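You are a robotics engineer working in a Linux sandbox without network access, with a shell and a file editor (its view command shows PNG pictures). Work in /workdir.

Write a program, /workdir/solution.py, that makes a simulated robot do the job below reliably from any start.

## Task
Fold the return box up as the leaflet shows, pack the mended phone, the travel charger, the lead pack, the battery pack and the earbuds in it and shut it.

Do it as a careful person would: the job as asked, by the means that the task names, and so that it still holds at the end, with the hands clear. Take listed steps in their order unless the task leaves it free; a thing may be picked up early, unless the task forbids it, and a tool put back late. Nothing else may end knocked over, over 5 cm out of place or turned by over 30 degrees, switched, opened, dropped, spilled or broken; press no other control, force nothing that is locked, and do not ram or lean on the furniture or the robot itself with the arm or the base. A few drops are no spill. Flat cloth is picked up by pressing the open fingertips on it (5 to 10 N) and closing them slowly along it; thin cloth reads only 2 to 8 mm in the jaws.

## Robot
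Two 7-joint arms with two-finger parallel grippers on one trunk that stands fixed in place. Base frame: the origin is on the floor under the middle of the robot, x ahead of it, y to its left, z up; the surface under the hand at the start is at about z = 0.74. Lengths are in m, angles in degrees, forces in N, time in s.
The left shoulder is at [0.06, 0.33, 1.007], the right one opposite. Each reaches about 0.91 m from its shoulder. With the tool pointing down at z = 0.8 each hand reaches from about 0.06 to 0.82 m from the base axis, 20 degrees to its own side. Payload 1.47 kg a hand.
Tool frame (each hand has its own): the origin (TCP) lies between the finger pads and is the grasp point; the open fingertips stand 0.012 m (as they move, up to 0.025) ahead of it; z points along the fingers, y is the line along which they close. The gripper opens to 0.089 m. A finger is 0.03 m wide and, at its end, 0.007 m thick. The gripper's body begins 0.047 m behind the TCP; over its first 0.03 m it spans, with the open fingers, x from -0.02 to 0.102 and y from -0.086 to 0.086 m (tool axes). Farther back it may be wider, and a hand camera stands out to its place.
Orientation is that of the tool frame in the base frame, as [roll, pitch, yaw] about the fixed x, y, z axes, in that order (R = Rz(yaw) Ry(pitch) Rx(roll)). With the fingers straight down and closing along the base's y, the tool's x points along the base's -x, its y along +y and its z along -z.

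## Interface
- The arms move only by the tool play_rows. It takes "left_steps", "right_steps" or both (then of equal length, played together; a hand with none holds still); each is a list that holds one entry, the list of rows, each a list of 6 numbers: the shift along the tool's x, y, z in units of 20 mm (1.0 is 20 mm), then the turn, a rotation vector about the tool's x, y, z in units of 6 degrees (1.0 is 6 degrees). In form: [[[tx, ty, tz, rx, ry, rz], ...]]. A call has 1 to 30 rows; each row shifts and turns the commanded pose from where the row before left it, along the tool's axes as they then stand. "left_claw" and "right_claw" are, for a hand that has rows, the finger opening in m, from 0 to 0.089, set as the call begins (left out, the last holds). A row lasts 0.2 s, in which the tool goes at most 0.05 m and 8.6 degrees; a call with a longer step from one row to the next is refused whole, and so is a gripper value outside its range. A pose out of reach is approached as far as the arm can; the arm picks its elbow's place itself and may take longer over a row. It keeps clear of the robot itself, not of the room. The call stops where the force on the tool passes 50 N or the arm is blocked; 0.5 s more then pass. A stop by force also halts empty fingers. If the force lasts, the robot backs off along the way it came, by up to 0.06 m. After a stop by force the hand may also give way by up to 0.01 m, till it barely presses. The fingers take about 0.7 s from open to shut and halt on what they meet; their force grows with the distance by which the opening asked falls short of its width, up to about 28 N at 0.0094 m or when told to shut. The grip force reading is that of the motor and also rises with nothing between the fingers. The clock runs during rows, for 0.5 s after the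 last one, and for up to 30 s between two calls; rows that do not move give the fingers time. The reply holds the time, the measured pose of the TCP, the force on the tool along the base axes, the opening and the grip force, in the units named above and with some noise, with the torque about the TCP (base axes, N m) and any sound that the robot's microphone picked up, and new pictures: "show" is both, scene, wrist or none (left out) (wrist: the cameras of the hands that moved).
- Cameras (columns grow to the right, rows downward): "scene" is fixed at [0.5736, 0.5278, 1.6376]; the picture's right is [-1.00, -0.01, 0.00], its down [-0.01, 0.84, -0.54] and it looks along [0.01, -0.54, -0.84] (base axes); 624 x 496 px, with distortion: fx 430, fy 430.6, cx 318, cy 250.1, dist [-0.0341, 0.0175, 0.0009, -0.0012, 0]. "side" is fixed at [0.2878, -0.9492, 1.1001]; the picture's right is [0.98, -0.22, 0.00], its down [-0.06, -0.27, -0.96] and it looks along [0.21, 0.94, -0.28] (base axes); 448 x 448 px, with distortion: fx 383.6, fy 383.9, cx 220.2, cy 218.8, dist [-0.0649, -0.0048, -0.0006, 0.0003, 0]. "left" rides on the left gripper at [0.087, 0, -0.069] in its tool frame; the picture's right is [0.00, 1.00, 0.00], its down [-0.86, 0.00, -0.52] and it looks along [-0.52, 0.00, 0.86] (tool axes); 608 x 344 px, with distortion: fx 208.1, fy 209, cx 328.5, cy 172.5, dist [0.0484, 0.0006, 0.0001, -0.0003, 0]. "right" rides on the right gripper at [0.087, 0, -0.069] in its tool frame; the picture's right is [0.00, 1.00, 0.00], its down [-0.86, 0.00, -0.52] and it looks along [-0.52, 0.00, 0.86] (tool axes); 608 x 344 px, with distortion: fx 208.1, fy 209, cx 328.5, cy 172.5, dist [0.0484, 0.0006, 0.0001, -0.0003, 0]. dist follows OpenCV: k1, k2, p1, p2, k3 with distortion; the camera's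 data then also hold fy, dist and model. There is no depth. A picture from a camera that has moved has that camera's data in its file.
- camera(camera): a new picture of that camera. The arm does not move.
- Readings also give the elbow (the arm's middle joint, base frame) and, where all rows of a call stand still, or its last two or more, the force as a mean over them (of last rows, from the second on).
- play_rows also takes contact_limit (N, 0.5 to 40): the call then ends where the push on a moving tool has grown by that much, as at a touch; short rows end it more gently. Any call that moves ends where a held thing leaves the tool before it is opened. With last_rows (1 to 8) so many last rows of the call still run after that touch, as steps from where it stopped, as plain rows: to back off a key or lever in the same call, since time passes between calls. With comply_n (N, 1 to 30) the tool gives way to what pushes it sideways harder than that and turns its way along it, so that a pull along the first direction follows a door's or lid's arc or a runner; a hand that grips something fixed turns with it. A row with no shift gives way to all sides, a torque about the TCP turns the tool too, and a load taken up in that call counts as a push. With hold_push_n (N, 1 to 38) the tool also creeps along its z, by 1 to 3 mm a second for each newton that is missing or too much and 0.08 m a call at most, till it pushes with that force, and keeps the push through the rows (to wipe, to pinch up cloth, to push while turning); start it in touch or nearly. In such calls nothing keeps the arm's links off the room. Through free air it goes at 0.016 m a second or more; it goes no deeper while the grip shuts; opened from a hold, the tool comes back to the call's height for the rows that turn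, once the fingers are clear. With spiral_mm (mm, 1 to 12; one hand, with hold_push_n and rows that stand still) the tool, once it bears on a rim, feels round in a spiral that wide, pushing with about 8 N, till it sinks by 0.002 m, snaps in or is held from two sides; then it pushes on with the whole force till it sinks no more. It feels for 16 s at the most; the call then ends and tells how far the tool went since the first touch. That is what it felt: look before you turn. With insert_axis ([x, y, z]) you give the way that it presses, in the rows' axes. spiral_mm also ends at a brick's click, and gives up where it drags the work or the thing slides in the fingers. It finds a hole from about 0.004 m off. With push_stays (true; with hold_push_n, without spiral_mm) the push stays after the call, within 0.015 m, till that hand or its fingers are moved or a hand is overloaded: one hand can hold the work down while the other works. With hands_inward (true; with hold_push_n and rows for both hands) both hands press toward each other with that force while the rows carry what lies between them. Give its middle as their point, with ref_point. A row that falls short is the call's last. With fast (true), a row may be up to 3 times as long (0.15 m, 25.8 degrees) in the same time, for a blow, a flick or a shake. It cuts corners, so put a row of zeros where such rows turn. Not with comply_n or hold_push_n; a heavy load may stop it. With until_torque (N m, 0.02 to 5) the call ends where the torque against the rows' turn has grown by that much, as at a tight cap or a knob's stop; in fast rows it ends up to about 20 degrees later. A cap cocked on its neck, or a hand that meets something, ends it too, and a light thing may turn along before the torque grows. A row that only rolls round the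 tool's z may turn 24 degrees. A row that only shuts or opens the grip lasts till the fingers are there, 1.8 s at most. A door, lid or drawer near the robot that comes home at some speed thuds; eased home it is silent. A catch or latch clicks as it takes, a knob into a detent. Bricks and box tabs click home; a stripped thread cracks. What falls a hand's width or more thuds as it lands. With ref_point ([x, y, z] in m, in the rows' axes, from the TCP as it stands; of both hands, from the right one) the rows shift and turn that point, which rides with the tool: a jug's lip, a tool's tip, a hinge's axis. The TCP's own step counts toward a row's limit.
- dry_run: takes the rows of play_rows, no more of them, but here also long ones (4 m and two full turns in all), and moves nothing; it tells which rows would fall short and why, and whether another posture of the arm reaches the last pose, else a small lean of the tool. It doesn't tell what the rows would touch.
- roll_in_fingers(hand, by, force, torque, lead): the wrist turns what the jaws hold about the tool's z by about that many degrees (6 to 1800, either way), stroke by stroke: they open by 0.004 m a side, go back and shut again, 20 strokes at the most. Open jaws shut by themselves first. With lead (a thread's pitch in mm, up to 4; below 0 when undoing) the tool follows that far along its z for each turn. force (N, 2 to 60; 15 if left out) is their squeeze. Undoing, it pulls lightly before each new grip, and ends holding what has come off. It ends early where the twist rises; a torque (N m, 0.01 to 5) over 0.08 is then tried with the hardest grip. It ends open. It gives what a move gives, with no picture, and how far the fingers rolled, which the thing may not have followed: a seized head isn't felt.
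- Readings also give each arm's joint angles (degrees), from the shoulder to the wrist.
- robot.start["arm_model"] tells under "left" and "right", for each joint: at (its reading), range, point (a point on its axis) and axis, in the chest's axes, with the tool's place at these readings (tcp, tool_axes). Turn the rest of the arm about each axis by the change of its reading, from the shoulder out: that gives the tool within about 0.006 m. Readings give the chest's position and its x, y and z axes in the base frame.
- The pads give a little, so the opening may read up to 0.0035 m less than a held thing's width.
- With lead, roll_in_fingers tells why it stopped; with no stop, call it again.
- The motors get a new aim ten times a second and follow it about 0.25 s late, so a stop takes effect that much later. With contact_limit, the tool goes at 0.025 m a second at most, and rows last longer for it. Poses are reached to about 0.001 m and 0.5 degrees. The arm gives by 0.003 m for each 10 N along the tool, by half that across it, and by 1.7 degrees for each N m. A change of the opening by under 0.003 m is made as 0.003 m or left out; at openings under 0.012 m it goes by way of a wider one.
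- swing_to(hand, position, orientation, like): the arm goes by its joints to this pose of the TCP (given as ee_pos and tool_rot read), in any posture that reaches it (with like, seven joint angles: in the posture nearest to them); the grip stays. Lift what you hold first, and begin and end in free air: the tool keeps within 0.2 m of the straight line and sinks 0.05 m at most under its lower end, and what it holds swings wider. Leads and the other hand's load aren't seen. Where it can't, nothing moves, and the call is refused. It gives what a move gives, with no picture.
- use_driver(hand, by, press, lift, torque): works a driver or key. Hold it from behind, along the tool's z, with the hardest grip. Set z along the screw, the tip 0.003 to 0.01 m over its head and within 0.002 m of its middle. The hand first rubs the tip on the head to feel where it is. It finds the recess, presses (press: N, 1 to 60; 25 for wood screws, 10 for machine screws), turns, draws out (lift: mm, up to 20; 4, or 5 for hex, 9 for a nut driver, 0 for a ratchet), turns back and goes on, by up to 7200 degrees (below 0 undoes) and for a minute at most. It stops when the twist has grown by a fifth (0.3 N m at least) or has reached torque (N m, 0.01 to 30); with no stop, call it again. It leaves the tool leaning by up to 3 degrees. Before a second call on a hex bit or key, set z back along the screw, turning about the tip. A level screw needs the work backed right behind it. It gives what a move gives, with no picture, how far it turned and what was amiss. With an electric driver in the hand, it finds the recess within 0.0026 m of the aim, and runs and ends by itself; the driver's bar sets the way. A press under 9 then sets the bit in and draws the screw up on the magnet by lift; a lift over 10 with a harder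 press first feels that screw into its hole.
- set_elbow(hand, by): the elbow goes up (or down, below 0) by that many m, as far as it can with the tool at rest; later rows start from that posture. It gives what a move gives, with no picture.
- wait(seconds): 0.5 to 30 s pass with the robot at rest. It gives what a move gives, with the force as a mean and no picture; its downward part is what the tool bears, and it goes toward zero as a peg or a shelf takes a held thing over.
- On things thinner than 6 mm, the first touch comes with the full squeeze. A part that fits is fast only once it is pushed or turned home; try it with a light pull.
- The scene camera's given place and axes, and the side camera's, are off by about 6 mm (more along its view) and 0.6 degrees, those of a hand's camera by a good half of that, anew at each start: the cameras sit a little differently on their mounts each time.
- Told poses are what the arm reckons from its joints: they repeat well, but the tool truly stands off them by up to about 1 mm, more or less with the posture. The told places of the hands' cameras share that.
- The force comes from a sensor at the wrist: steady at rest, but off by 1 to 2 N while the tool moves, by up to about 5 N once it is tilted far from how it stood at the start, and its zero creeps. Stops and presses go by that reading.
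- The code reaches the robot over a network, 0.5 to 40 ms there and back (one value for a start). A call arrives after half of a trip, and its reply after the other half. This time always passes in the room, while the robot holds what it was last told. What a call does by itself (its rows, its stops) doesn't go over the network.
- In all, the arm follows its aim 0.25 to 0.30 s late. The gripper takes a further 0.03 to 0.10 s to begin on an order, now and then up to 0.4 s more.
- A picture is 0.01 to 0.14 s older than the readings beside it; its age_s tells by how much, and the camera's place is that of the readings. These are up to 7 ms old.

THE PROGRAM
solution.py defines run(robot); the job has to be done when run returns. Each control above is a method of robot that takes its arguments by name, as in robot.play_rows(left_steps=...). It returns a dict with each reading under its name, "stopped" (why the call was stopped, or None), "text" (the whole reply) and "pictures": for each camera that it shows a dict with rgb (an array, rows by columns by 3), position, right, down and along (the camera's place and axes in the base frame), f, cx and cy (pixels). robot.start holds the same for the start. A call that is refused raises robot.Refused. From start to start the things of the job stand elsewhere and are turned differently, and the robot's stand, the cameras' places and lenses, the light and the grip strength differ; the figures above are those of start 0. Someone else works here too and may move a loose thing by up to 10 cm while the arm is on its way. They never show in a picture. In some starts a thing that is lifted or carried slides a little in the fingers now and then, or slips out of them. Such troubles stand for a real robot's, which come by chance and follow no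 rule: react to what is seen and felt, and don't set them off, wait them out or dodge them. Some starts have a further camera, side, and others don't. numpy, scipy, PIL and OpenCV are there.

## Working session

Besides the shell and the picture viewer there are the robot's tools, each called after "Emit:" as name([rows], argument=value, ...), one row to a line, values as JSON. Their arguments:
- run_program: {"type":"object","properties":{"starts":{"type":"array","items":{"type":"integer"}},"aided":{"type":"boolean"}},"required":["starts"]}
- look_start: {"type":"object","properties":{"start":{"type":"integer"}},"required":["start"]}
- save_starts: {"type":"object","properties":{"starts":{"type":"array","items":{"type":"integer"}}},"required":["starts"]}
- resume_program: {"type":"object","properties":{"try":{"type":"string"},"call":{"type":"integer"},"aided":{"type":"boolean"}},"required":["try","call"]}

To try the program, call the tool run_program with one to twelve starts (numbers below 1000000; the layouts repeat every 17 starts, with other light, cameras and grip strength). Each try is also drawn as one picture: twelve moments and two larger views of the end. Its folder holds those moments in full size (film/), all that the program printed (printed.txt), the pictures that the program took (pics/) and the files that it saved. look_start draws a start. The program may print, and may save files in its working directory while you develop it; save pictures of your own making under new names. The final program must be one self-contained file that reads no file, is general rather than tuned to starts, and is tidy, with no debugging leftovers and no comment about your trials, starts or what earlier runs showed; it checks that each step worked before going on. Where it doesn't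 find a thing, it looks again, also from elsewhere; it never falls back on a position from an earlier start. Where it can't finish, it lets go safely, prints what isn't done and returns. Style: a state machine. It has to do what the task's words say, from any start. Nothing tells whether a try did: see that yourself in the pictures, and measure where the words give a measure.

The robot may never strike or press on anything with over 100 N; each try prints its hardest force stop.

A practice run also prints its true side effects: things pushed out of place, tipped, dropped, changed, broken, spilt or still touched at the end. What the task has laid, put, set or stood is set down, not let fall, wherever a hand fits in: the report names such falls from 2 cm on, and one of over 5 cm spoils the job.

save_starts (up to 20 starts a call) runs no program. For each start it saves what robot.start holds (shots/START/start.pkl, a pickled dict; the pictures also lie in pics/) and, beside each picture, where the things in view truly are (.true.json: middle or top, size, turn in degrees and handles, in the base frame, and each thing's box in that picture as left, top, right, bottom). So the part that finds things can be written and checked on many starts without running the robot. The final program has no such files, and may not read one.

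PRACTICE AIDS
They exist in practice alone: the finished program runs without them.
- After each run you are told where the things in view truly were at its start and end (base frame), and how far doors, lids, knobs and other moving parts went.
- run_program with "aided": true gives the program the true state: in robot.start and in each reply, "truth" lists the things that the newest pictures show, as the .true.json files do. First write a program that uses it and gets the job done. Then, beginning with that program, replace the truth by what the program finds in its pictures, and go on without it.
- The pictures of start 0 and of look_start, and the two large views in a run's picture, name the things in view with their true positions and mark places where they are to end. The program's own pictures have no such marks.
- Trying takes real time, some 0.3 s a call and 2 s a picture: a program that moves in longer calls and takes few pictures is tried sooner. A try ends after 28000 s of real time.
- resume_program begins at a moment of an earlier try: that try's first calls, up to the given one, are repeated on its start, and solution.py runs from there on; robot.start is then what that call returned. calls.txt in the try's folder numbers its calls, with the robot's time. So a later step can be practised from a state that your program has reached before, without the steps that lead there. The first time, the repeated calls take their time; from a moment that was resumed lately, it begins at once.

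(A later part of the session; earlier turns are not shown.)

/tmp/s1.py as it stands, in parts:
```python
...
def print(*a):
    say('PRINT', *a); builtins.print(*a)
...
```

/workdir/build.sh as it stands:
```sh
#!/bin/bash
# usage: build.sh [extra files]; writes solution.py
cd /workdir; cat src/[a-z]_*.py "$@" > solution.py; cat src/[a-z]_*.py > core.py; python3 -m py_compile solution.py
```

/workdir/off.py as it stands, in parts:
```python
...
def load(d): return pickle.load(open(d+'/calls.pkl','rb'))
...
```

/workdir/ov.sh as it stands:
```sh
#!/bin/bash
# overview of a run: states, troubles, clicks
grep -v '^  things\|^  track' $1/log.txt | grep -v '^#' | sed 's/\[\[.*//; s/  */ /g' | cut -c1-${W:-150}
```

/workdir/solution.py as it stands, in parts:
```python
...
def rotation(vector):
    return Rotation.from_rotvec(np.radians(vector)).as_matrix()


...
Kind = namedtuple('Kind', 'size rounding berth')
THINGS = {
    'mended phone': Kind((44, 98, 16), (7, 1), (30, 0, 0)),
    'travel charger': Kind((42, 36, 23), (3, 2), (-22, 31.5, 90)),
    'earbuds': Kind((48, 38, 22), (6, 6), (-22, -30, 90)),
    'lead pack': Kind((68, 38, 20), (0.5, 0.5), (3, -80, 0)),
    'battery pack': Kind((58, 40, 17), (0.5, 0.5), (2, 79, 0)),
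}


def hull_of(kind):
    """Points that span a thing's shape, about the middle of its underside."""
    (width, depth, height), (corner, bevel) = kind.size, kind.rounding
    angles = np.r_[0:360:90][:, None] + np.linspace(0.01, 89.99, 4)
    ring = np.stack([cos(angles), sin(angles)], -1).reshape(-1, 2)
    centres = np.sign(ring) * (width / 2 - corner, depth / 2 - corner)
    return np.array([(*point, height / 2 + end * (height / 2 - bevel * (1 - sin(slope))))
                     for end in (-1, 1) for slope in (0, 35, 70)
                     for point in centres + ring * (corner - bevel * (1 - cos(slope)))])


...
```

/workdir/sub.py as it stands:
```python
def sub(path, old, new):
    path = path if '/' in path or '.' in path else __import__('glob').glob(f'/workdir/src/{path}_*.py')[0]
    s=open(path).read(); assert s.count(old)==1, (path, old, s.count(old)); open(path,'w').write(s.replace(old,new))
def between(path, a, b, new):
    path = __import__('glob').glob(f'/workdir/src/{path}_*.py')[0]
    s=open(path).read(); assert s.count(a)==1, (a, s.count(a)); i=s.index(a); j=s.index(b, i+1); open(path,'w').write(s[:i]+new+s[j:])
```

```bash
cd /workdir && ls v | head -50; ls runs/071_start136 | head -20; ls runs/071_start136/pics | head -8; cat sm.py; cat dbg.py
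```

```text
a.png
b.png
m.png
base.txt
calls.pkl
calls.txt
film
film.png
jobs.pkl
log.txt
pics
printed.txt
solution.py
strays.pkl
000_left.json
000_left.png
000_right.json
000_right.png
000_scene.json
000_scene.png
000_side.json
000_side.png
from off import *
import sys,re,collections
for d in sys.argv[1:]:
    L=open(d+'/log.txt').read(); C=load(d); c=C[-1]; f=true_folds(c); B=true_box(c)
    th=max(mismatch(B@berth_of(n),true_thing(c,n))[0] for n in THINGS)
    S=collections.Counter(re.findall(r'^STATE (\w+) (.*?) call',L,re.M))
    rep=[f"{k[0]}:{k[1]}x{v}" for k,v in S.items() if (v>1 and k[0] not in('PACK','INSPECT','PARK')) or (k[0]=='PACK' and v>5) or k[0]=='RETRIEVE']
    errs=[np.array(m.split(),float) for m in re.findall(r'^  (?:locate|track) .*?err \[(.*?)\]',L,re.M)]
    Fm=max(length(cc[2][h+'_force']) for cc in C for h in HANDS)
    print(d[5:].replace('_start',' '),f"{c[2]['clock']:.0f}s BW{f['back wall']:.0f} L{f['lid']:.0f} F{f['flap']:.0f} FW{f['front wall']:.0f} berth{th:.0f} err{max(length(e[:2]) for e in errs):.1f} Fmax{Fm:.0f} parks{sum(v for k,v in S.items() if k[0]=='PARK')} slides{sum(v for k,v in S.items() if k[0]=='SLIDE')}",*rep,*[p[:70] for p in re.findall(r'^PRINT (.*)',L,re.M)], 'FAILEDx%d'%L.count('FAILED') if 'FAILED' in L else '', 'TRACEBACK' if 'Traceback' in L else '')


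# ================================================================ practice recorder (not part of the program)
import inspect, pickle, builtins, traceback
np.set_printoptions(precision=1, suppress=True, linewidth=200)
def say(*a):
    with open('log.txt', 'a') as f: builtins.print(*a, file=f)
def print(*a):
    say('PRINT', *a); builtins.print(*a)
class Recorder:
    def __init__(s, robot):
        s.r = robot; s.Refused = robot.Refused; s.start = robot.start; s.calls = []; s.truth = {}; s.fresh = set(); s.last = {}; s.jobs = {}
        s.keep('start', {}, robot.start)
    def box(s):
        b = s.truth.get('return box')
        if not b: return None
        return planar(b['centre'][0] * 1000, b['centre'][1] * 1000, (b['yaw'] + 180) % 180 - 90)
    def thing(s, n):
        t = s.truth[n]; return frame((t['centre'][0] * 1000, t['centre'][1] * 1000, (t['centre'][2] - t['size'][2] / 2) * 1000 - 740), rotation((0, 0, t['yaw'])))
    def keep(s, name, args, o):
        s.last.update(o); tr = o.get('truth')
        if tr:
            if isinstance(tr, dict): tr = tr.get('things', tr)
            s.fresh = {t['name'] for t in tr}; s.truth.update({t['name']: t for t in tr})
        c = {**s.last, 'pictures': None, **o}
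        c['pictures'] = {k: {**p, 'rgb': cv2.imencode('.png', np.asarray(p['rgb']))[1]} for k, p in (o.get('pictures') or {}).items()}
        s.calls.append((name, args, c, dict(s.truth)))
    def state(s):
        ab = lambda k: ''.join(w[0] for w in k.split()[2:]).upper()
        B = s.box()
        if B is None: return ''
        return '| ' + ' '.join(f"{ab(k)}{t['now']:.0f}" for k, t in s.truth.items() if 'now' in t and abs(t['now']) > 0.5 and k in s.fresh) + ' B(%.0f,%.0f,%.0f)' % tuple(place_of(B))
    def __getattr__(s, name):
        def call(**args):
            st = [f for f in inspect.stack(0)[1:] if not isinstance(f.frame.f_locals.get('self'), Arms) and not f.function.startswith('<') and f.function not in ('follow', 'together', 'g', 'view', 'lift', 'views_from')]
            o = getattr(s.r, name)(**args); s.keep(name, args, o)
            if name == 'camera': return o
            job = next((f.frame.f_locals['self'] for f in st if isinstance(f.frame.f_locals.get('self'), Job)), None)
            B = getattr(job, 'box', None)
            if B is None: B = np.eye(4)
            msg = f"#{BASE + len(s.calls) - 1} {o['clock']:.0f}s {st[0].function}:{st[0].lineno}"
            for h in HANDS:
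                if name == 'play_rows' and h + '_steps' not in args: continue
                P = frame(np.array(s.last[h + '_ee_pos']) * 1000 - (0, 0, 740), Rotation.from_euler('xyz', s.last[h + '_tool_rot'], degrees=True).as_matrix())
                w = s.last[h + '_width'] * 1000; p = carry(inverse(B) @ P, (0, 0, tip_depth(w))); F = B[:3, :3].T @ s.last[h + '_force']
                msg += f" {h[0].upper()}({p[0]:.0f},{p[1]:.0f},{p[2]:.1f}) F({F[0]:.0f},{F[1]:.0f},{F[2]:.0f})" + (f" w{w:.1f}" if w > 1 else '')
            extra = [l[:140] for l in o['text'].split('\n') if l and not l.startswith(('clock', 'left_', 'right_', 'chest', 'left joints allow', 'right joints allow', 'picture'))]
            if name != 'camera': say(msg, *extra, s.state())
            return o
        return call
    def dump(s):
        open('base.txt', 'w').write(str(BASE))
        pickle.dump(s.calls, open('calls.pkl', 'wb')); pickle.dump(s.jobs, open('jobs.pkl', 'wb'))
def true_folds():
    return {(k[11:].replace('lid ', '') if k != 'return box lid' else 'lid'): t['now'] for k, t in REC.truth.items() if 'now' in t}
ASSIST = False
BASE = 0
def wrap(name, after):
    f = getattr(Job, name)
    def g(self, *a, **k):
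        r = f(self, *a, **k)
        if REC.truth: after(self, r, *a)
        return r
    setattr(Job, name, g)
def _box(tag):
    def after(self, r, *a):
        e = place_of(inverse(REC.box()) @ self.box); tf = true_folds()
        bad = {k: (round(self.folds.get(k, 0)), round(v)) for k, v in tf.items() if abs(self.folds.get(k, 0) - v) > 8}
        say(f'  {tag} {self.step.name} err', e, {k: v for k, v in bad.items() if 'ear' not in k or abs(v[0] - v[1]) > 20}, '' if r is not False else 'FAILED')
        if ASSIST:
            if length(e[:2]) > 3 or abs(e[2]) > 1.5: say('  ASSIST box', tag, self.step.name, e); self.box = REC.box()
            if tag == 'locate':
                for k, (nom, least) in self.step.folds.items():
                    if (self.folds.get(k, 0) >= least) != (tf[k] >= least): say('  ASSIST fold', k, self.folds.get(k, 0), tf[k]); self.folds[k] = tf[k]
    return after
wrap('track', _box('track')); wrap('locate', _box('locate'))
def _things(self, r, *a):
    say('  things', {n[:4]: '%.0f,%.0f' % mismatch(p, REC.thing(n)) for n, p in self.things.items() if n in REC.truth})
wrap('notice', _things)
wrap('convey', lambda self, r, name, p: say('  placed', name, place_of(inverse(REC.box()) @ REC.thing(name)), '%.1f %.0f' % mismatch(REC.box() @ berth_of(name), REC.thing(name)), 'tilt', REC.truth[name]['tilt']))
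wrap('plan', lambda self, r, name, src, *g: say('  plan', name, f'{r.cost:.0f}', r.hand, r.grip.width, r.grip.opening, place_of(src), angles_of(src @ r.grip.pose, r.hand).round(), place_of(r.goal), angles_of(r.goal @ r.grip.pose, r.hand).round()))
_find_stray = find_stray
STRAYS = []
def find_stray(views, name, spots, others):
    P = _find_stray(views, name, spots, others); t = REC.truth.get(name)
    STRAYS.append((len(REC.calls) - 1, len(views), name, spots, others))
    pickle.dump(STRAYS, open('strays.pkl', 'wb'))
    if t:
        c = np.array(t['centre']) * 1000 - (0, 0, 740)
        say('  stray', name, len(views), 'at', carry(inverse(REC.box()), c).round(), 'tilt', t['tilt'], 'NONE' if P is None else f"e{(carry(P, HULLS[name]).mean(0) - c).round()} dyaw {(yaw_of(P) - t['yaw'] + 90) % 180 - 90:.0f} tilt {tilt_of(P):.0f}")
    return P
_choose = Job.choose
def choose(self):
    st = _choose(self)
    say('STATE', st.name, self.steps and self.step.name, 'call', BASE + len(REC.calls) - 1, f"{REC.last['clock']:.0f}s", place_of(self.box), '->' if st in (State.SLIDE, State.PARK) else '', place_of(self.place) if st in (State.SLIDE, State.PARK) else '', [np.round(REC.last[h + '_joint angles']).astype(int).tolist() for h in HANDS])
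    REC.jobs[BASE + len(REC.calls) - 1] = (st.name, pickle.dumps({k: (v.__dict__ if k == 'bench' else [t.name for t in v] if k == 'steps' else v) for k, v in self.__dict__.items() if k not in ('robot', 'arms', 'views')}))
    return st
Job.choose = choose
_run = run
def run(robot):
    global REC
    REC = Recorder(robot)
    try: _run(REC)
    except Exception: say(traceback.format_exc())
    finally: REC.dump()
```

```bash
cd /workdir && python3 - <<'EOF'
import cv2,glob,numpy as np,json
fs=sorted(glob.glob('runs/071_start136/pics/*.png'))[:10]
print(fs)
print([ (t['name'],t.get('size')) for t in (lambda j: j['things'] if isinstance(j,dict) else j)(json.load(open(glob.glob('shots/0/pics/*scene*.true.json')[0]))) if 'box' not in t['name']])
a=cv2.imread('start0/pics/000_scene.png'); print(a.shape)
ims=[cv2.imread(f) for f in fs if 'left' in f or 'right' in f]
cv2.imwrite('v/a.png',np.vstack([np.hstack(ims[2:4]),np.hstack(ims[4:6])]))
EOF
```

```text
['runs/071_start136/pics/000_left.png', 'runs/071_start136/pics/000_right.png', 'runs/071_start136/pics/000_scene.png', 'runs/071_start136/pics/000_side.png', 'runs/071_start136/pics/005_left.png', 'runs/071_start136/pics/006_right.png', 'runs/071_start136/pics/008_left.png', 'runs/071_start136/pics/009_right.png', 'runs/071_start136/pics/012_left.png', 'runs/071_start136/pics/013_right.png']
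[('mended phone', [0.044, 0.098, 0.016]), ('travel charger', [0.042, 0.036, 0.023]), ('lead pack', [0.068, 0.038, 0.02]), ('battery pack', [0.058, 0.04, 0.017]), ('earbuds', [0.048, 0.038, 0.022])]
(496, 624, 3)
```

View /workdir/v/a.png

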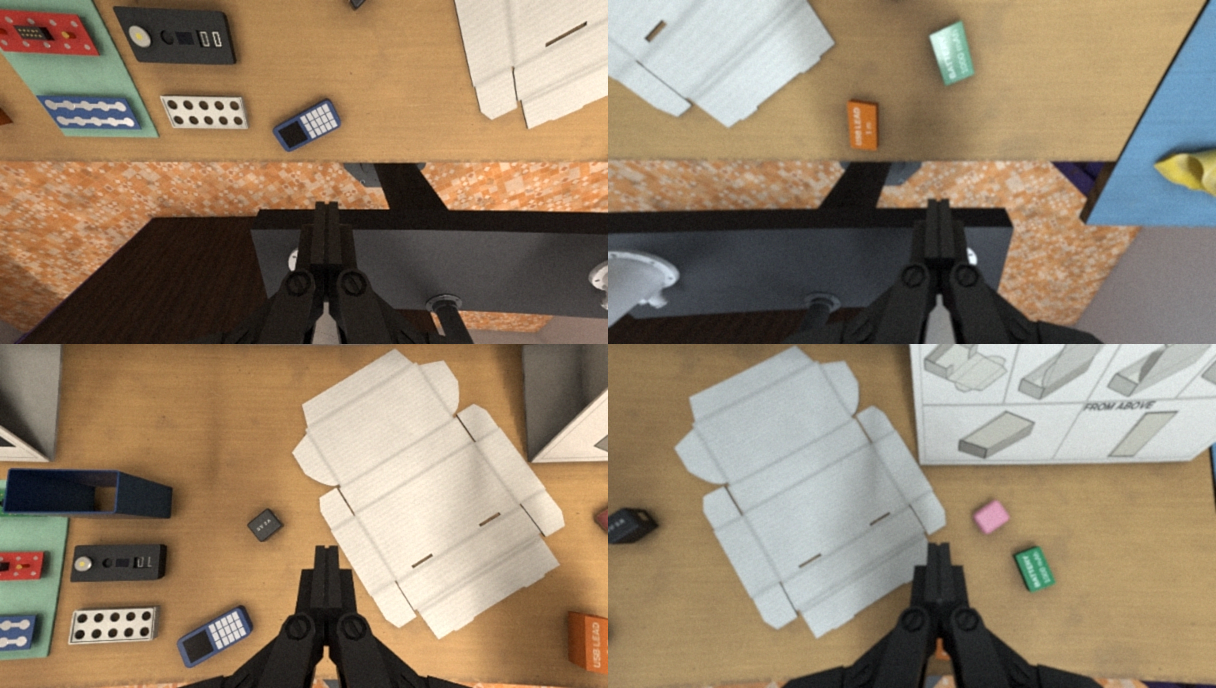

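```bash
cd /workdir && cp solution.py /tmp/final_oldorder.py && cp -r src src_bak_tidy && python3 - <<'EOF'
from sub import *
between('a', "THINGS = {", "\n\n\ndef hull_of", """THINGS = {
    'mended phone': Kind((44, 98, 16), (7, 1), (31, 0, 0)),
    'travel charger': Kind((36, 42, 23), (3, 2), (-21, 34, 90)),
    'lead pack': Kind((68, 38, 20), (0.5, 0.5), (3, -80, 0)),
    'battery pack': Kind((58, 40, 17), (0.5, 0.5), (2, 79, 0)),
    'earbuds': Kind((38, 48, 22), (6, 6), (-21.5, -22.5, 90)),
}""")
s=open('dbg.py').read()
s=s.replace("rotation((0, 0, t['yaw'])))\n    def keep","rotation((0, 0, t['yaw'] + 90 * (n in ('earbuds', 'travel charger')))))\n    def keep")
open('dbg.py','w').write(s)
EOF
grep -n "true_thing" -A3 off.py | head; cat res.py; ./build.sh dbg.py
```

```text
16:def true_thing(call,n):
17-    t=call[3][n]; return frame((t['centre'][0]*1000,t['centre'][1]*1000,(t['centre'][2]-t['size'][2]/2)*1000-740),rotation((0,0,t['yaw'])))
18-def job_at(d,call):
19-    J=pickle.load(open(d+'/jobs.pkl','rb')); k=max(k for k in J if k<=call); j=pickle.loads(J[k][1])
"""usage: res.py RUNDIR CALL [extra.py]: builds a solution.py that goes on from the LOOK that ended at that call"""
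import sys, pickle, zlib, base64, subprocess
d,call=sys.argv[1],int(sys.argv[2])
st,blob=pickle.load(open(d+'/jobs.pkl','rb'))[call]
open('/tmp/resume.py','w').write(f'''
import zlib, base64
BASE = {call}
def survey(self):
    d = pickle.loads(zlib.decompress(base64.b64decode({base64.b64encode(zlib.compress(blob))!r})))
    b = Bench.__new__(Bench); b.__dict__ = d.pop('bench'); names = d.pop('steps')
    self.__dict__.update(d); self.bench = b; self.steps = [t for t in STEPS if t.name in names]
    if self.unchecked: self.tries[self.step.name] -= 1
    self.unchecked = False
    return State.LOOK
Job.survey = survey
''')
subprocess.run(['./build.sh','dbg.py','/tmp/resume.py']+sys.argv[3:])
```

Emit:
run_program(starts=[143,144,145,146,147,148], aided=true)

```text
start 143: the program ran to its end; ended at 612 s after 325 calls; force stops 0; side effects: none; picture: runs/072_start143/film.png
truly, at the start (base frame, m): return box middle [0.498, 0.029, 0.741], turned -71.0 degrees; mended phone middle [0.498, 0.342, 0.748], turned -1.0 degrees; return box inside top [0.499, 0.03, 0.743], turned -71.0 degrees; travel charger middle [0.575, 0.285, 0.751], turned -83.0 degrees; lead pack middle [0.411, -0.248, 0.75], turned 18.0 degrees; battery pack middle [0.499, -0.206, 0.748], turned 160.0 degrees; earbuds middle [0.599, -0.152, 0.751], turned -2.0 degrees; return box left side middle [0.453, 0.157, 0.741], turned to 0.0 degrees (shut 90.0, open 0.0); return box left front ear middle [0.371, 0.128, 0.741], turned to -0.0 degrees (shut 90.0, open 0.0); return box left back ear middle [0.534, 0.184, 0.741], turned to 0.0 degrees (shut 90.0, open 0.0); return box right front ear middle [0.46, -0.127, 0.741], turned to -0.0 degrees (shut 90.0, open 0.0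); return box right side middle [0.542, -0.098, 0.741], turned to 0.0 degrees (shut 90.0, open 0.0); return box left lid wing middle [0.616, 0.202, 0.741], turned to 0.0 degrees (shut 90.0, open 0.0); return box front wall middle [0.417, 0.001, 0.741], turned to -0.0 degrees (shut 90.0, open 0.0); return box wall top middle [0.392, -0.008, 0.741], turned to -0.0 degrees (shut 90.0, open 0.0); return box inner wall middle [0.367, -0.016, 0.741], turned to -0.0 degrees (shut 90.0, open 0.0)
truly, at the end (base frame, m): return box middle [0.439, 0.084, 0.741], turned -82.0 degrees; mended phone middle [0.469, 0.089, 0.751], turned 8.0 degrees; return box inside top [0.44, 0.084, 0.743], turned -82.0 degrees; travel charger middle [0.412, 0.115, 0.754], turned 8.0 degrees; lead pack middle [0.453, 0.002, 0.753], turned 8.0 degrees; battery pack middle [0.429, 0.161, 0.751], turned 8.0 degrees; earbuds middle [0.421, 0.059, 0.754], turned 8.0 degrees; return box left lid wing middle [0.427, 0.19, 0.771], turned to 90.4 degrees (shut 90.0, open 0.0); return box left side middle [0.422, 0.195, 0.765], turned to 89.3 degrees (shut 90.0, open 0.0); return box left front ear middle [0.369, 0.157, 0.765], turned to 89.6 degrees (shut 90.0, open 0.0); return box left back ear middle [0.484, 0.177, 0.765], turned to 89.4 degrees (shut 90.0, open 0.0); return box lid middle [0.446, 0.085, 0.788], turned to 92.8 degrees (shut 90.0, open 0.0); return box wall top middle [0.381, 0.075, 0.788], turned to 91.1 degrees (shut 90.0, open 0.0); return box lid flap middle [0.389, 0.077, 0.769], turned to 86.7 degrees (shut 90.0, open 0.0); return box inner wall middle [0.385, 0.076, 0.765], turned to 88.1 degrees (shut 90.0, open 0.0); return box front wall middle [0.377, 0.075, 0.765], turned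 to 89.4 degrees (shut 90.0, open 0.0)
truly, parts that move: return box left side turns from 90 (shut) to 0 (open) degrees: 0 at the start, 0 to 151.7 on the way, 89.3 at the end; return box left front ear turns from 90 (shut) to 0 (open) degrees: -0 at the start, -48.7 to 153.2 on the way, 89.6 at the end; return box left back ear turns from 90 (shut) to 0 (open) degrees: 0 at the start, -48.6 to 144.7 on the way, 89.4 at the end; return box right front ear turns from 90 (shut) to 0 (open) degrees: -0 at the start, -57.2 to 150.2 on the way, 89.6 at the end; return box right side turns from 90 (shut) to 0 (open) degrees: 0 at the start, 0 to 154.1 on the way, 89.3 at the end; return box left lid wing turns from 90 (shut) to 0 (open) degrees: 0 at the start, 0 to 155.2 on the way, 90.4 at the end; return box front wall turns from 90 (shut) to 0 (open) degrees: -0 at the start, -0.1 to 90.6 on the way, 89.4 at the end; return box wall top turns from 90 (shut) to 0 (open) degrees: -0 at the start, -0.7 to 98.5 on the way, 91.1 at the end

start 144: the program ran to its end; ended at 577 s after 318 calls; force stops 1, the hardest at 50 N; side effects: none; picture: runs/072_start144/film.png
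truly, at the start (base frame, m): return box middle [0.393, 0.117, 0.741], turned -79.0 degrees; mended phone middle [0.594, 0.314, 0.748], turned -158.0 degrees; return box inside top [0.395, 0.117, 0.743], turned -79.0 degrees; travel charger middle [0.453, 0.411, 0.751], turned -110.0 degrees; lead pack middle [0.419, -0.117, 0.75], turned 152.0 degrees; battery pack middle [0.408, -0.297, 0.748], turned 31.0 degrees; earbuds middle [0.468, -0.188, 0.751], turned -9.0 degrees; return box right back ear middle [0.502, 0.001, 0.741], turned to 0.0 degrees (shut 90.0, open 0.0); return box leaflet middle [0.637, -0.305, 0.873], turned -90.0 degrees; return box right lid wing middle [0.582, 0.027, 0.741], turned to 0.0 degrees (shut 90.0, open 0.0); return box right side middle [0.419, -0.016, 0.741], turned to 0.0 degrees (shut 90.0, open 0.0); return box left side middle [0.367, 0.249, 0.741], turned to 0.0 degrees (shut 90.0, open 0.0); return box left back ear middle [0.45, 0.265, 0.741], turned to 0.0 degrees (shut 90.0, open 0.0); return box right front ear middle [0.333, -0.032, 0.741], turned to -0.0 degrees (shut 90.0, open 0.0); return box back wall middle [0.477, 0.133, 0.741], turned to -0.0 degrees (shut 90.0, open 0.0); return box lid middle [0.555, 0.148, 0.741], turned to -0.0 degrees (shut 90.0, open 0.0)
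truly, at the end (base frame, m): return box middle [0.422, -0.069, 0.753], turned -62.0 degrees; mended phone middle [0.402, 0.11, 0.748], turned 177.0 degrees; return box inside top [0.424, -0.068, 0.755], turned -62.0 degrees; travel charger middle [0.453, 0.411, 0.751], turned -110.0 degrees; lead pack middle [0.451, -0.2, 0.75], turned -155.0 degrees; battery pack middle [0.408, -0.297, 0.748], turned 31.0 degrees; earbuds middle [0.486, -0.226, 0.751], turned 25.0 degrees; return box right front ear middle [0.411, -0.167, 0.787], turned to 89.6 degrees (shut 90.0, open 0.0); return box right side middle [0.476, -0.165, 0.783], turned to 89.2 degrees (shut 90.0, open 0.0); return box wall top middle [0.373, -0.092, 0.806], turned to 89.5 degrees (shut 90.0, open 0.0); return box front wall middle [0.369, -0.096, 0.783], turned to 89.4 degrees (shut 90.0, open 0.0); return box leaflet middle [0.647, -0.32, 0.873], turned -92.0 degrees; return box inner wall middle [0.375, -0.092, 0.783], turned to 89.7 degrees (shut 90.0, open 0.0); return box left lid wing middle [0.504, 0.1, 0.799], turned to 90.1 degrees (shut 90.0, open 0.0); return box right back ear middle [0.518, -0.113, 0.776], turned to 82.9 degrees (shut 90.0, open 0.0); power bank sleeve middle [0.48, 0.525, 0.781], turned -90.0 degrees
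truly, parts that move: return box right back ear turns from 90 (shut) to 0 (open) degrees: 0 at the start, -57.5 to 141.4 on the way, 82.9 at the end; return box right lid wing turns from 90 (shut) to 0 (open) degrees: 0 at the start, 0 to 158.4 on the way, 94.5 at the end; return box right side turns from 90 (shut) to 0 (open) degrees: 0 at the start, 0 to 154.2 on the way, 89.2 at the end; return box left side turns from 90 (shut) to 0 (open) degrees: 0 at the start, 0 to 152.7 on the way, 89.3 at the end; return box left back ear turns from 90 (shut) to 0 (open) degrees: 0 at the start, -52.2 to 141.3 on the way, 83.1 at the end; return box right front ear turns from 90 (shut) to 0 (open) degrees: -0 at the start, -57.6 to 149.1 on the way, 89.6 at the end; return box back wall turns from 90 (shut) to 0 (open) degrees: -0 at the start, -0.6 to 81.1 on the way, 28.6 at the end; return box lid turns from 90 (shut) to 0 (open) degrees: -0 at the start, -0.3 to 0.9 on the way, 0.3 at the end
FRONT_WALL (front wall): the arm was held up: stopped in row 3 (left hand): the force on the tool passed its limit at 50 N (the readings are from after the stop); the commanded pose is now the measured one
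LOOK (packing): the box is not in sight
LOOK (packing): the box is not in sight
LOOK (packing): the box is not in sight
LOOK (packing): the box is not in sight
Not done: packing, keeping the lid raised, shutting the lid

start 145: the program ran to its end; ended at 728 s after 409 calls; force stops 0; side effects: none; picture: runs/072_start145/film.png
truly, at the start (base frame, m): return box middle [0.444, -0.004, 0.741], turned -65.0 degrees; mended phone middle [0.42, 0.29, 0.748], turned -161.0 degrees; return box inside top [0.446, -0.003, 0.743], turned -65.0 degrees; travel charger middle [0.582, 0.245, 0.751], turned -179.0 degrees; lead pack middle [0.342, -0.342, 0.75], turned -113.0 degrees; battery pack middle [0.36, -0.237, 0.748], turned -23.0 degrees; earbuds middle [0.48, -0.288, 0.751], turned 113.0 degrees; return box left back ear middle [0.463, 0.154, 0.741], turned to 0.0 degrees (shut 90.0, open 0.0); return box left side middle [0.386, 0.118, 0.741], turned to 0.0 degrees (shut 90.0, open 0.0); return box back wall middle [0.521, 0.033, 0.741], turned to -0.0 degrees (shut 90.0, open 0.0); return box left lid wing middle [0.542, 0.181, 0.741], turned to 0.0 degrees (shut 90.0, open 0.0); return box left front ear middle [0.307, 0.08, 0.741], turned to -0.0 degrees (shut 90.0, open 0.0); return box lid middle [0.593, 0.067, 0.741], turned to -0.0 degrees (shut 90.0, open 0.0); return box right front ear middle [0.423, -0.163, 0.741], turned to -0.0 degrees (shut 90.0, open 0.0); return box front wall middle [0.367, -0.041, 0.741], turned to -0.0 degrees (shut 90.0, open 0.0); return box right side middle [0.502, -0.126, 0.741], turned to 0.0 degrees (shut 90.0, open 0.0)
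truly, at the end (base frame, m): return box middle [0.417, 0.04, 0.741], turned -81.0 degrees; mended phone middle [0.45, 0.046, 0.751], turned -171.0 degrees; return box inside top [0.419, 0.041, 0.743], turned -81.0 degrees; travel charger middle [0.391, 0.072, 0.754], turned -171.0 degrees; lead pack middle [0.433, -0.037, 0.753], turned -171.0 degrees; battery pack middle [0.408, 0.121, 0.751], turned -171.0 degrees; earbuds middle [0.401, 0.015, 0.754], turned -171.0 degrees; return box left lid wing middle [0.404, 0.147, 0.771], turned to 90.2 degrees (shut 90.0, open 0.0); return box left side middle [0.4, 0.151, 0.765], turned to 89.2 degrees (shut 90.0, open 0.0); power bank lid middle [0.44, 0.425, 0.751], turned -90.0 degrees; power bank sleeve middle [0.53, 0.425, 0.781], turned -90.0 degrees; shallow cell frame middle [0.353, 0.425, 0.746], turned -90.0 degrees; return box left back ear middle [0.462, 0.134, 0.765], turned to 89.4 degrees (shut 90.0, open 0.0); return box left front ear middle [0.346, 0.113, 0.765], turned to 89.6 degrees (shut 90.0, open 0.0); return box right side middle [0.434, -0.07, 0.765], turned to 89.2 degrees (shut 90.0, open 0.0); return box leaflet middle [0.665, -0.395, 0.873], turned -94.0 degrees
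truly, parts that move: return box left back ear turns from 90 (shut) to 0 (open) degrees: 0 at the start, -48.7 to 142.4 on the way, 89.4 at the end; return box left side turns from 90 (shut) to 0 (open) degrees: 0 at the start, 0 to 151.7 on the way, 89.2 at the end; return box back wall turns from 90 (shut) to 0 (open) degrees: -0 at the start, -0.3 to 90.5 on the way, 87.8 at the end; return box left lid wing turns from 90 (shut) to 0 (open) degrees: 0 at the start, 0 to 156.4 on the way, 90.2 at the end; return box left front ear turns from 90 (shut) to 0 (open) degrees: -0 at the start, -48.7 to 154.9 on the way, 89.6 at the end; return box lid turns from 90 (shut) to 0 (open) degrees: -0 at the start, -0 to 92.3 on the way, 92.3 at the end; return box right front ear turns from 90 (shut) to 0 (open) degrees: -0 at the start, -51.6 to 149.1 on the way, 89.6 at the end; return box front wall turns from 90 (shut) to 0 (open) degrees: -0 at the start, -0.1 to 90.7 on the way, 89.4 at the end
PACK (packing): the load left the fingers

start 146: the program ran to its end; ended at 705 s after 386 calls; force stops 0; side effects: none; picture: runs/072_start146/film.png
truly, at the start (base frame, m): return box middle [0.524, -0.111, 0.741], turned -79.0 degrees; mended phone middle [0.479, 0.127, 0.748], turned -146.0 degrees; return box inside top [0.525, -0.111, 0.743], turned -79.0 degrees; travel charger middle [0.721, 0.127, 0.751], turned -79.0 degrees; lead pack middle [0.512, -0.464, 0.75], turned 29.0 degrees; battery pack middle [0.442, -0.372, 0.748], turned -126.0 degrees; earbuds middle [0.521, -0.355, 0.751], turned 168.0 degrees; return box left back ear middle [0.581, 0.037, 0.741], turned to 0.0 degrees (shut 90.0, open 0.0); return box left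 side middle [0.498, 0.022, 0.741], turned to 0.0 degrees (shut 90.0, open 0.0); return box left lid wing middle [0.665, 0.042, 0.741], turned to 0.0 degrees (shut 90.0, open 0.0); return box left front ear middle [0.412, 0.005, 0.741], turned to -0.0 degrees (shut 90.0, open 0.0); return box right front ear middle [0.463, -0.26, 0.741], turned to -0.0 degrees (shut 90.0, open 0.0); return box back wall middle [0.607, -0.095, 0.741], turned to -0.0 degrees (shut 90.0, open 0.0); power bank sleeve middle [0.58, 0.325, 0.781], turned -90.0 degrees; return box right side middle [0.549, -0.244, 0.741], turned to 0.0 degrees (shut 90.0, open 0.0); return box lid middle [0.686, -0.08, 0.741], turned to -0.0 degrees (shut 90.0, open 0.0)
truly, at the end (base frame, m): return box middle [0.398, 0.023, 0.741], turned -91.0 degrees; mended phone middle [0.429, 0.021, 0.751], turned 179.0 degrees; return box inside top [0.399, 0.023, 0.743], turned -91.0 degrees; travel charger middle [0.377, 0.057, 0.754], turned -1.0 degrees; lead pack middle [0.399, -0.057, 0.753], turned -1.0 degrees; battery pack middle [0.401, 0.102, 0.751], turned 179.0 degrees; earbuds middle [0.376, 0.001, 0.754], turned 179.0 degrees; shallow cell frame middle [0.403, 0.325, 0.746], turned -90.0 degrees; power bank lid middle [0.49, 0.325, 0.751], turned -90.0 degrees; return box left lid wing middle [0.404, 0.13, 0.771], turned to 90.2 degrees (shut 90.0, open 0.0); power bank sleeve middle [0.58, 0.325, 0.781], turned -90.0 degrees; return box left side middle [0.4, 0.135, 0.765], turned to 89.5 degrees (shut 90.0, open 0.0); blue contact plate middle [0.4, 0.475, 0.752], turned -90.0 degrees; return box left back ear middle [0.458, 0.107, 0.765], turned to 89.4 degrees (shut 90.0, open 0.0); return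 box left front ear middle [0.341, 0.107, 0.765], turned to 89.6 degrees (shut 90.0, open 0.0); red contact plate middle [0.488, 0.475, 0.756], turned -90.0 degrees
truly, parts that move: return box left back ear turns from 90 (shut) to 0 (open) degrees: 0 at the start, -50.6 to 145.8 on the way, 89.4 at the end; return box left side turns from 90 (shut) to 0 (open) degrees: 0 at the start, 0 to 152.2 on the way, 89.5 at the end; return box left lid wing turns from 90 (shut) to 0 (open) degrees: 0 at the start, 0 to 158.3 on the way, 90.2 at the end; return box left front ear turns from 90 (shut) to 0 (open) degrees: -0 at the start, -50.6 to 149.2 on the way, 89.6 at the end; return box right front ear turns from 90 (shut) to 0 (open) degrees: -0 at the start, -51 to 149.7 on the way, 89.6 at the end; return box back wall turns from 90 (shut) to 0 (open) degrees: -0 at the start, -0.3 to 90.5 on the way, 87.3 at the end; return box right side turns from 90 (shut) to 0 (open) degrees: 0 at the start, 0 to 152.3 on the way, 89.6 at the end; return box lid turns from 90 (shut) to 0 (open) degrees: -0 at the start, -1.6 to 92.8 on the way, 92.8 at the end
PACK (packing): the travel charger is not where it was

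start 147: the program ran to its end; ended at 703 s after 383 calls; force stops 0; side effects: none; picture: runs/072_start147/film.png
truly, at the start (base frame, m): return box middle [0.382, 0.005, 0.741], turned -69.0 degrees; mended phone middle [0.39, 0.286, 0.748], turned 107.0 degrees; return box inside top [0.383, 0.006, 0.743], turned -69.0 degrees; travel charger middle [0.274, 0.201, 0.751], turned -164.0 degrees; lead pack middle [0.33, -0.325, 0.75], turned -154.0 degrees; battery pack middle [0.458, -0.26, 0.748], turned -18.0 degrees; earbuds middle [0.264, -0.198, 0.751], turned 10.0 degrees; return box back wall middle [0.461, 0.035, 0.741], turned to -0.0 degrees (shut 90.0, open 0.0); return box left back ear middle [0.414, 0.162, 0.741], turned to 0.0 degrees (shut 90.0, open 0.0); return box left lid wing middle [0.495, 0.181, 0.741], turned to 0.0 degrees (shut 90.0, open 0.0); return box lid middle [0.536, 0.063, 0.741], turned to -0.0 degrees (shut 90.0, open 0.0); return box left side middle [0.334, 0.132, 0.741], turned to 0.0 degrees (shut 90.0, open 0.0); return box lid flap middle [0.607, 0.09, 0.741], turned to 0.0 degrees (shut 90.0, open 0.0); return box right side middle [0.429, -0.121, 0.741], turned to 0.0 degrees (shut 90.0, open 0.0); return box right front ear middle [0.347, -0.152, 0.741], turned to -0.0 degrees (shut 90.0, open 0.0); return box front wall middle [0.302, -0.024, 0.741], turned to -0.0 degrees (shut 90.0, open 0.0)
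truly, at the end (base frame, m): return box middle [0.373, 0.058, 0.741], turned -81.0 degrees; mended phone middle [0.403, 0.066, 0.751], turned 9.0 degrees; return box inside top [0.374, 0.058, 0.743], turned -81.0 degrees; travel charger middle [0.345, 0.09, 0.754], turned -171.0 degrees; lead pack middle [0.388, -0.019, 0.753], turned -171.0 degrees; battery pack middle [0.363, 0.138, 0.751], turned 9.0 degrees; earbuds middle [0.357, 0.035, 0.754], turned 9.0 degrees; return box left lid wing middle [0.361, 0.164, 0.771], turned to 90.1 degrees (shut 90.0, open 0.0); return box left side middle [0.356, 0.168, 0.765], turned to 89.6 degrees (shut 90.0, open 0.0); return box left back ear middle [0.417, 0.151, 0.765], turned to 89.4 degrees (shut 90.0, open 0.0); return box leaflet middle [0.615, -0.365, 0.873], turned -92.0 degrees; power bank sleeve middle [0.48, 0.475, 0.781], turned -90.0 degrees; power bank lid middle [0.39, 0.475, 0.751], turned -90.0 degrees; return box left front ear middle [0.302, 0.13, 0.765], turned to 89.6 degrees (shut 90.0, open 0.0); return box lid middle [0.38, 0.059, 0.788], turned to 92.7 degrees (shut 90.0, open 0.0); shallow cell frame middle [0.303, 0.475, 0.746], turned -90.0 degrees
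truly, parts that move: return box back wall turns from 90 (shut) to 0 (open) degrees: -0 at the start, -0.2 to 90.5 on the way, 87.3 at the end; return box left back ear turns from 90 (shut) to 0 (open) degrees: 0 at the start, -51.8 to 145.5 on the way, 89.4 at the end; return box left lid wing turns from 90 (shut) to 0 (open) degrees: 0 at the start, 0 to 156.4 on the way, 90.1 at the end; return box lid turns from 90 (shut) to 0 (open) degrees: -0 at the start, -0 to 92.7 on the way, 92.7 at the end; return box left side turns from 90 (shut) to 0 (open) degrees: 0 at the start, 0 to 152.6 on the way, 89.6 at the end; return box lid flap turns from 90 (shut) to 0 (open) degrees: 0 at the start, 0 to 109 on the way, 86.8 at the end; return box right side turns from 90 (shut) to 0 (open) degrees: 0 at the start, 0 to 152.7 on the way, 89.2 at the end; return box right front ear turns from 90 (shut) to 0 (open) degrees: -0 at the start, -52.2 to 147.9 on the way, 89.6 at the end
PACK (packing): the battery pack is not between the fingers

start 148: the program ran to its end; ended at 704 s after 385 calls; force stops 0; side effects: none; picture: runs/072_start148/film.png
truly, at the start (base frame, m): return box middle [0.5, -0.079, 0.741], turned -66.0 degrees; mended phone middle [0.346, 0.232, 0.748], turned -146.0 degrees; return box inside top [0.501, -0.078, 0.743], turned -66.0 degrees; travel charger middle [0.477, 0.174, 0.751], turned -47.0 degrees; lead pack middle [0.396, -0.298, 0.75], turned -71.0 degrees; battery pack middle [0.503, -0.305, 0.748], turned -90.0 degrees; earbuds middle [0.517, -0.407, 0.751], turned 116.0 degrees; return box left side middle [0.444, 0.044, 0.741], turned to 0.0 degrees (shut 90.0, open 0.0); return box left front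 ear middle [0.365, 0.008, 0.741], turned to -0.0 degrees (shut 90.0, open 0.0); return box right front ear middle [0.476, -0.238, 0.741], turned to -0.0 degrees (shut 90.0, open 0.0); return box left back ear middle [0.522, 0.079, 0.741], turned to 0.0 degrees (shut 90.0, open 0.0); return box inner wall middle [0.374, -0.136, 0.741], turned to -0.0 degrees (shut 90.0, open 0.0); return box wall top middle [0.398, -0.125, 0.741], turned to -0.0 degrees (shut 90.0, open 0.0); return box right side middle [0.556, -0.202, 0.741], turned to 0.0 degrees (shut 90.0, open 0.0); return box front wall middle [0.422, -0.114, 0.741], turned to -0.0 degrees (shut 90.0, open 0.0); return box left lid wing middle [0.602, 0.103, 0.741], turned to 0.0 degrees (shut 90.0, open 0.0)
truly, at the end (base frame, m): return box middle [0.398, 0.02, 0.741], turned -90.0 degrees; mended phone middle [0.429, 0.022, 0.751], turned 179.0 degrees; return box inside top [0.399, 0.02, 0.743], turned -90.0 degrees; travel charger middle [0.376, 0.054, 0.754], turned -1.0 degrees; lead pack middle [0.401, -0.059, 0.753], turned -179.0 degrees; battery pack middle [0.401, 0.099, 0.751], turned 179.0 degrees; earbuds middle [0.376, -0.003, 0.754], turned 179.0 degrees; power bank lid middle [0.44, 0.375, 0.751], turned -90.0 degrees; power bank sleeve middle [0.53, 0.375, 0.781], turned -90.0 degrees; shallow cell frame middle [0.353, 0.375, 0.746], turned -90.0 degrees; return box left lid wing middle [0.402, 0.127, 0.771], turned to 90.1 degrees (shut 90.0, open 0.0); return box left side middle [0.398, 0.132, 0.765], turned to 89.4 degrees (shut 90.0, open 0.0); return box left back ear middle [0.456, 0.105, 0.765], turned to 89.4 degrees (shut 90.0, open 0.0); return box left front ear middle [0.34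, 0.103, 0.765], turned to 89.6 degrees (shut 90.0, open 0.0); return box right lid wing middle [0.402, -0.086, 0.771], turned to 93.1 degrees (shut 90.0, open 0.0); return box right side middle [0.397, -0.092, 0.765], turned to 89.2 degrees (shut 90.0, open 0.0)
truly, parts that move: return box left side turns from 90 (shut) to 0 (open) degrees: 0 at the start, 0 to 151.3 on the way, 89.4 at the end; return box left front ear turns from 90 (shut) to 0 (open) degrees: -0 at the start, -47.4 to 152.8 on the way, 89.6 at the end; return box right front ear turns from 90 (shut) to 0 (open) degrees: -0 at the start, -54.7 to 150.6 on the way, 89.6 at the end; return box left back ear turns from 90 (shut) to 0 (open) degrees: 0 at the start, -47.4 to 145.3 on the way, 89.4 at the end; return box inner wall turns from 90 (shut) to 0 (open) degrees: -0 at the start, -0.5 to 108.5 on the way, 91.6 at the end; return box wall top turns from 90 (shut) to 0 (open) degrees: -0 at the start, -0.1 to 98.5 on the way, 87.5 at the end; return box right side turns from 90 (shut) to 0 (open) degrees: 0 at the start, 0 to 153.4 on the way, 89.2 at the end; return box front wall turns from 90 (shut) to 0 (open) degrees: -0 at the start, -0.1 to 90.6 on the way, 89.4 at the end
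PACK (packing): the load left the fingers
PACK (packing): the load left the fingers
```

```bash
cd /workdir && python3 sm.py runs/072_*; ./ov.sh runs/072_start144 | cut -c1-220; cat g.sh seg.sh
```

```text
072 143 612s BW87 L93 F87 FW89 berth3 err2.4 Fmax35 parks1 slides1  
072 144 576s BW29 L0 F51 FW89 berth464 err173.1 Fmax35 parks1 slides2 FRONT_WALL:front wallx2 FRONT_WALL (front wall): the arm was held up: stopped in row 3 (left h LOOK (packing): the box is not in sight LOOK (packing): the box is not in sight LOOK (packing): the box is not in sight LOOK (packing): the box is not in sight Not done: packing, keeping the lid raised, shutting the lid FAILEDx8 
072 145 728s BW88 L92 F87 FW89 berth3 err2.6 Fmax35 parks1 slides2 PACK:packingx7 PACK (packing): the load left the fingers  
072 146 705s BW87 L93 F87 FW89 berth1 err2.9 Fmax36 parks2 slides2 PACK:packingx6 PACK (packing): the travel charger is not where it was  
072 147 703s BW87 L93 F87 FW89 berth3 err2.6 Fmax37 parks1 slides2 PACK:packingx6 PACK (packing): the battery pack is not between the fingers  
072 148 704s BW87 L93 F87 FW89 berth2 err1.8 Fmax35 parks1 slides2 PACK:packingx7 PACK (packing): the load left the fingers PACK (packing): the load left the fingers  
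 locate left side err [ 0.6 0.8 -0.1] {} 
STATE SIDE left side call 21 24s [393.5 117.9 10.9] 
 locate left side err [ 0.8 1.2 -0.6] {} 
STATE SIDE right side call 50 90s [392.5 116.3 11.4] 
 locate right side err [0.7 1.5 0.3] {} 
STATE PARK front wall call 78 156s [391.4 116.6 11.3] -> [405. 80. -4.] 
 plan mended phone 10 left 44 60 [595.4 314.6 22.2] [112. -5. 13.] [ 620. 440. -168.7] [-79. 3. -14.]
 placed mended phone [287. 276.3 -0. ] 376.7 0 tilt 0
 locate front wall err [0.9 1.7 0.3] {} 
STATE SLIDE front wall call 95 190s [391.5 116.8 11.3] -> [405. 80. -4.] 
 locate front wall err [1.1 1.6 0.2] {} 
STATE FRONT_WALL front wall call 105 206s [405.2 81.5 -3.8] 
PRINT FRONT_WALL (front wall): the arm was held up: stopped in row 3 (left hand): the force on the tool passed its limit at 50 N (the readings are fro
 locate front wall err [0.8 1.6 0.2] {} 
STATE FRONT_WALL front wall call 119 227s [405.9 82.5 -3.8] 
 locate front wall err [0.3 1.2 0.1] {} 
STATE FOLD left wing call 171 306s [409.4 86.2 -4.9] 
 locate left wing err [ 0.3 1.2 -0. ] {} 
STATE SLIDE right wing call 191 349s [409.4 87.1 -5. ] -> [389. 100. 12.] 
 locate right wing err [0.5 1.4 0.2] {} 
STATE FOLD right wing call 201 365s [390.2 102.5 12.2] 
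 locate right wing err [ 1. 1.4 -0.2] {} 
STATE FOLD flap call 222 409s [390.7 101.6 12.8] 
 locate flap err [ 1.5 1. -0.3] {} 
STATE RAISE_LID raising the lid call 242 441s [390.2 101.4 12.7] 
 locate raising the lid err [ 1.2 0.8 -0.5] {} 
STATE PACK packing call 255 471s [390. 101. 12.5] 
 plan mended phone 11 left 44 60 [620.7 438.1 10.3] [-80. 3. -14.] [ 420.3 107.8 -167.5] [103. -3. 14.]
 placed mended phone [ 66.4 167.4 149. ] 171.1 31 tilt 0
 locate packing err [ 51.6 165.2 -15.5] {'back wall': (37, 29)} FAILED
 locate packing err [ 51.6 165.2 -15.5] {'back wall': (37, 29)} FAILED
PRINT LOOK (packing): the box is not in sight
 locate packing err [ 51.6 165.2 -15.5] {'back wall': (37, 29)} FAILED
 locate packing err [ 51.6 165.2 -15.5] {'back wall': (37, 29)} FAILED
PRINT LOOK (packing): the box is not in sight
 locate packing err [ 51.6 165.2 -15.5] {'back wall': (37, 29)} FAILED
 locate packing err [ 51.6 165.2 -15.5] {'back wall': (37, 29)} FAILED
PRINT LOOK (packing): the box is not in sight
 locate packing err [ 51.6 165.2 -15.5] {'back wall': (37, 29)} FAILED
 locate packing err [ 51.6 165.2 -15.5] {'back wall': (37, 29)} FAILED
PRINT LOOK (packing): the box is not in sight
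PRINT Not done: packing, keeping the lid raised, shutting the lid
#!/bin/bash
sed 's/ [LR]LW[0-9]*//g; s/ [LR]FE[0-9]*//g; s/ [LR]S[0-9]*//g; s/ FW[0-9]*//g; s/ WT[0-9]*//; s/ IW[0-9]*//' | grep -v things | cut -c1-${W:-130}
#!/bin/bash
# seg.sh RUN STATE_PATTERN [n]: the n-th stretch of the log that begins with that STATE line
awk -v pat="^STATE $2" -v n=${3:-1} '$0~pat{k++; if(k==n){p=1; print substr($0,1,70); next}} /^STATE/{if(p){print substr($0,1,70); exit}} p' $1/log.txt | sed 's/ [a-z_]*:[0-9]* / /; s/ [LR]BE[0-9-]*//g; s/-0,/0,/g; s/-0)/0)/g' | cut -c1-${W:-170}
```

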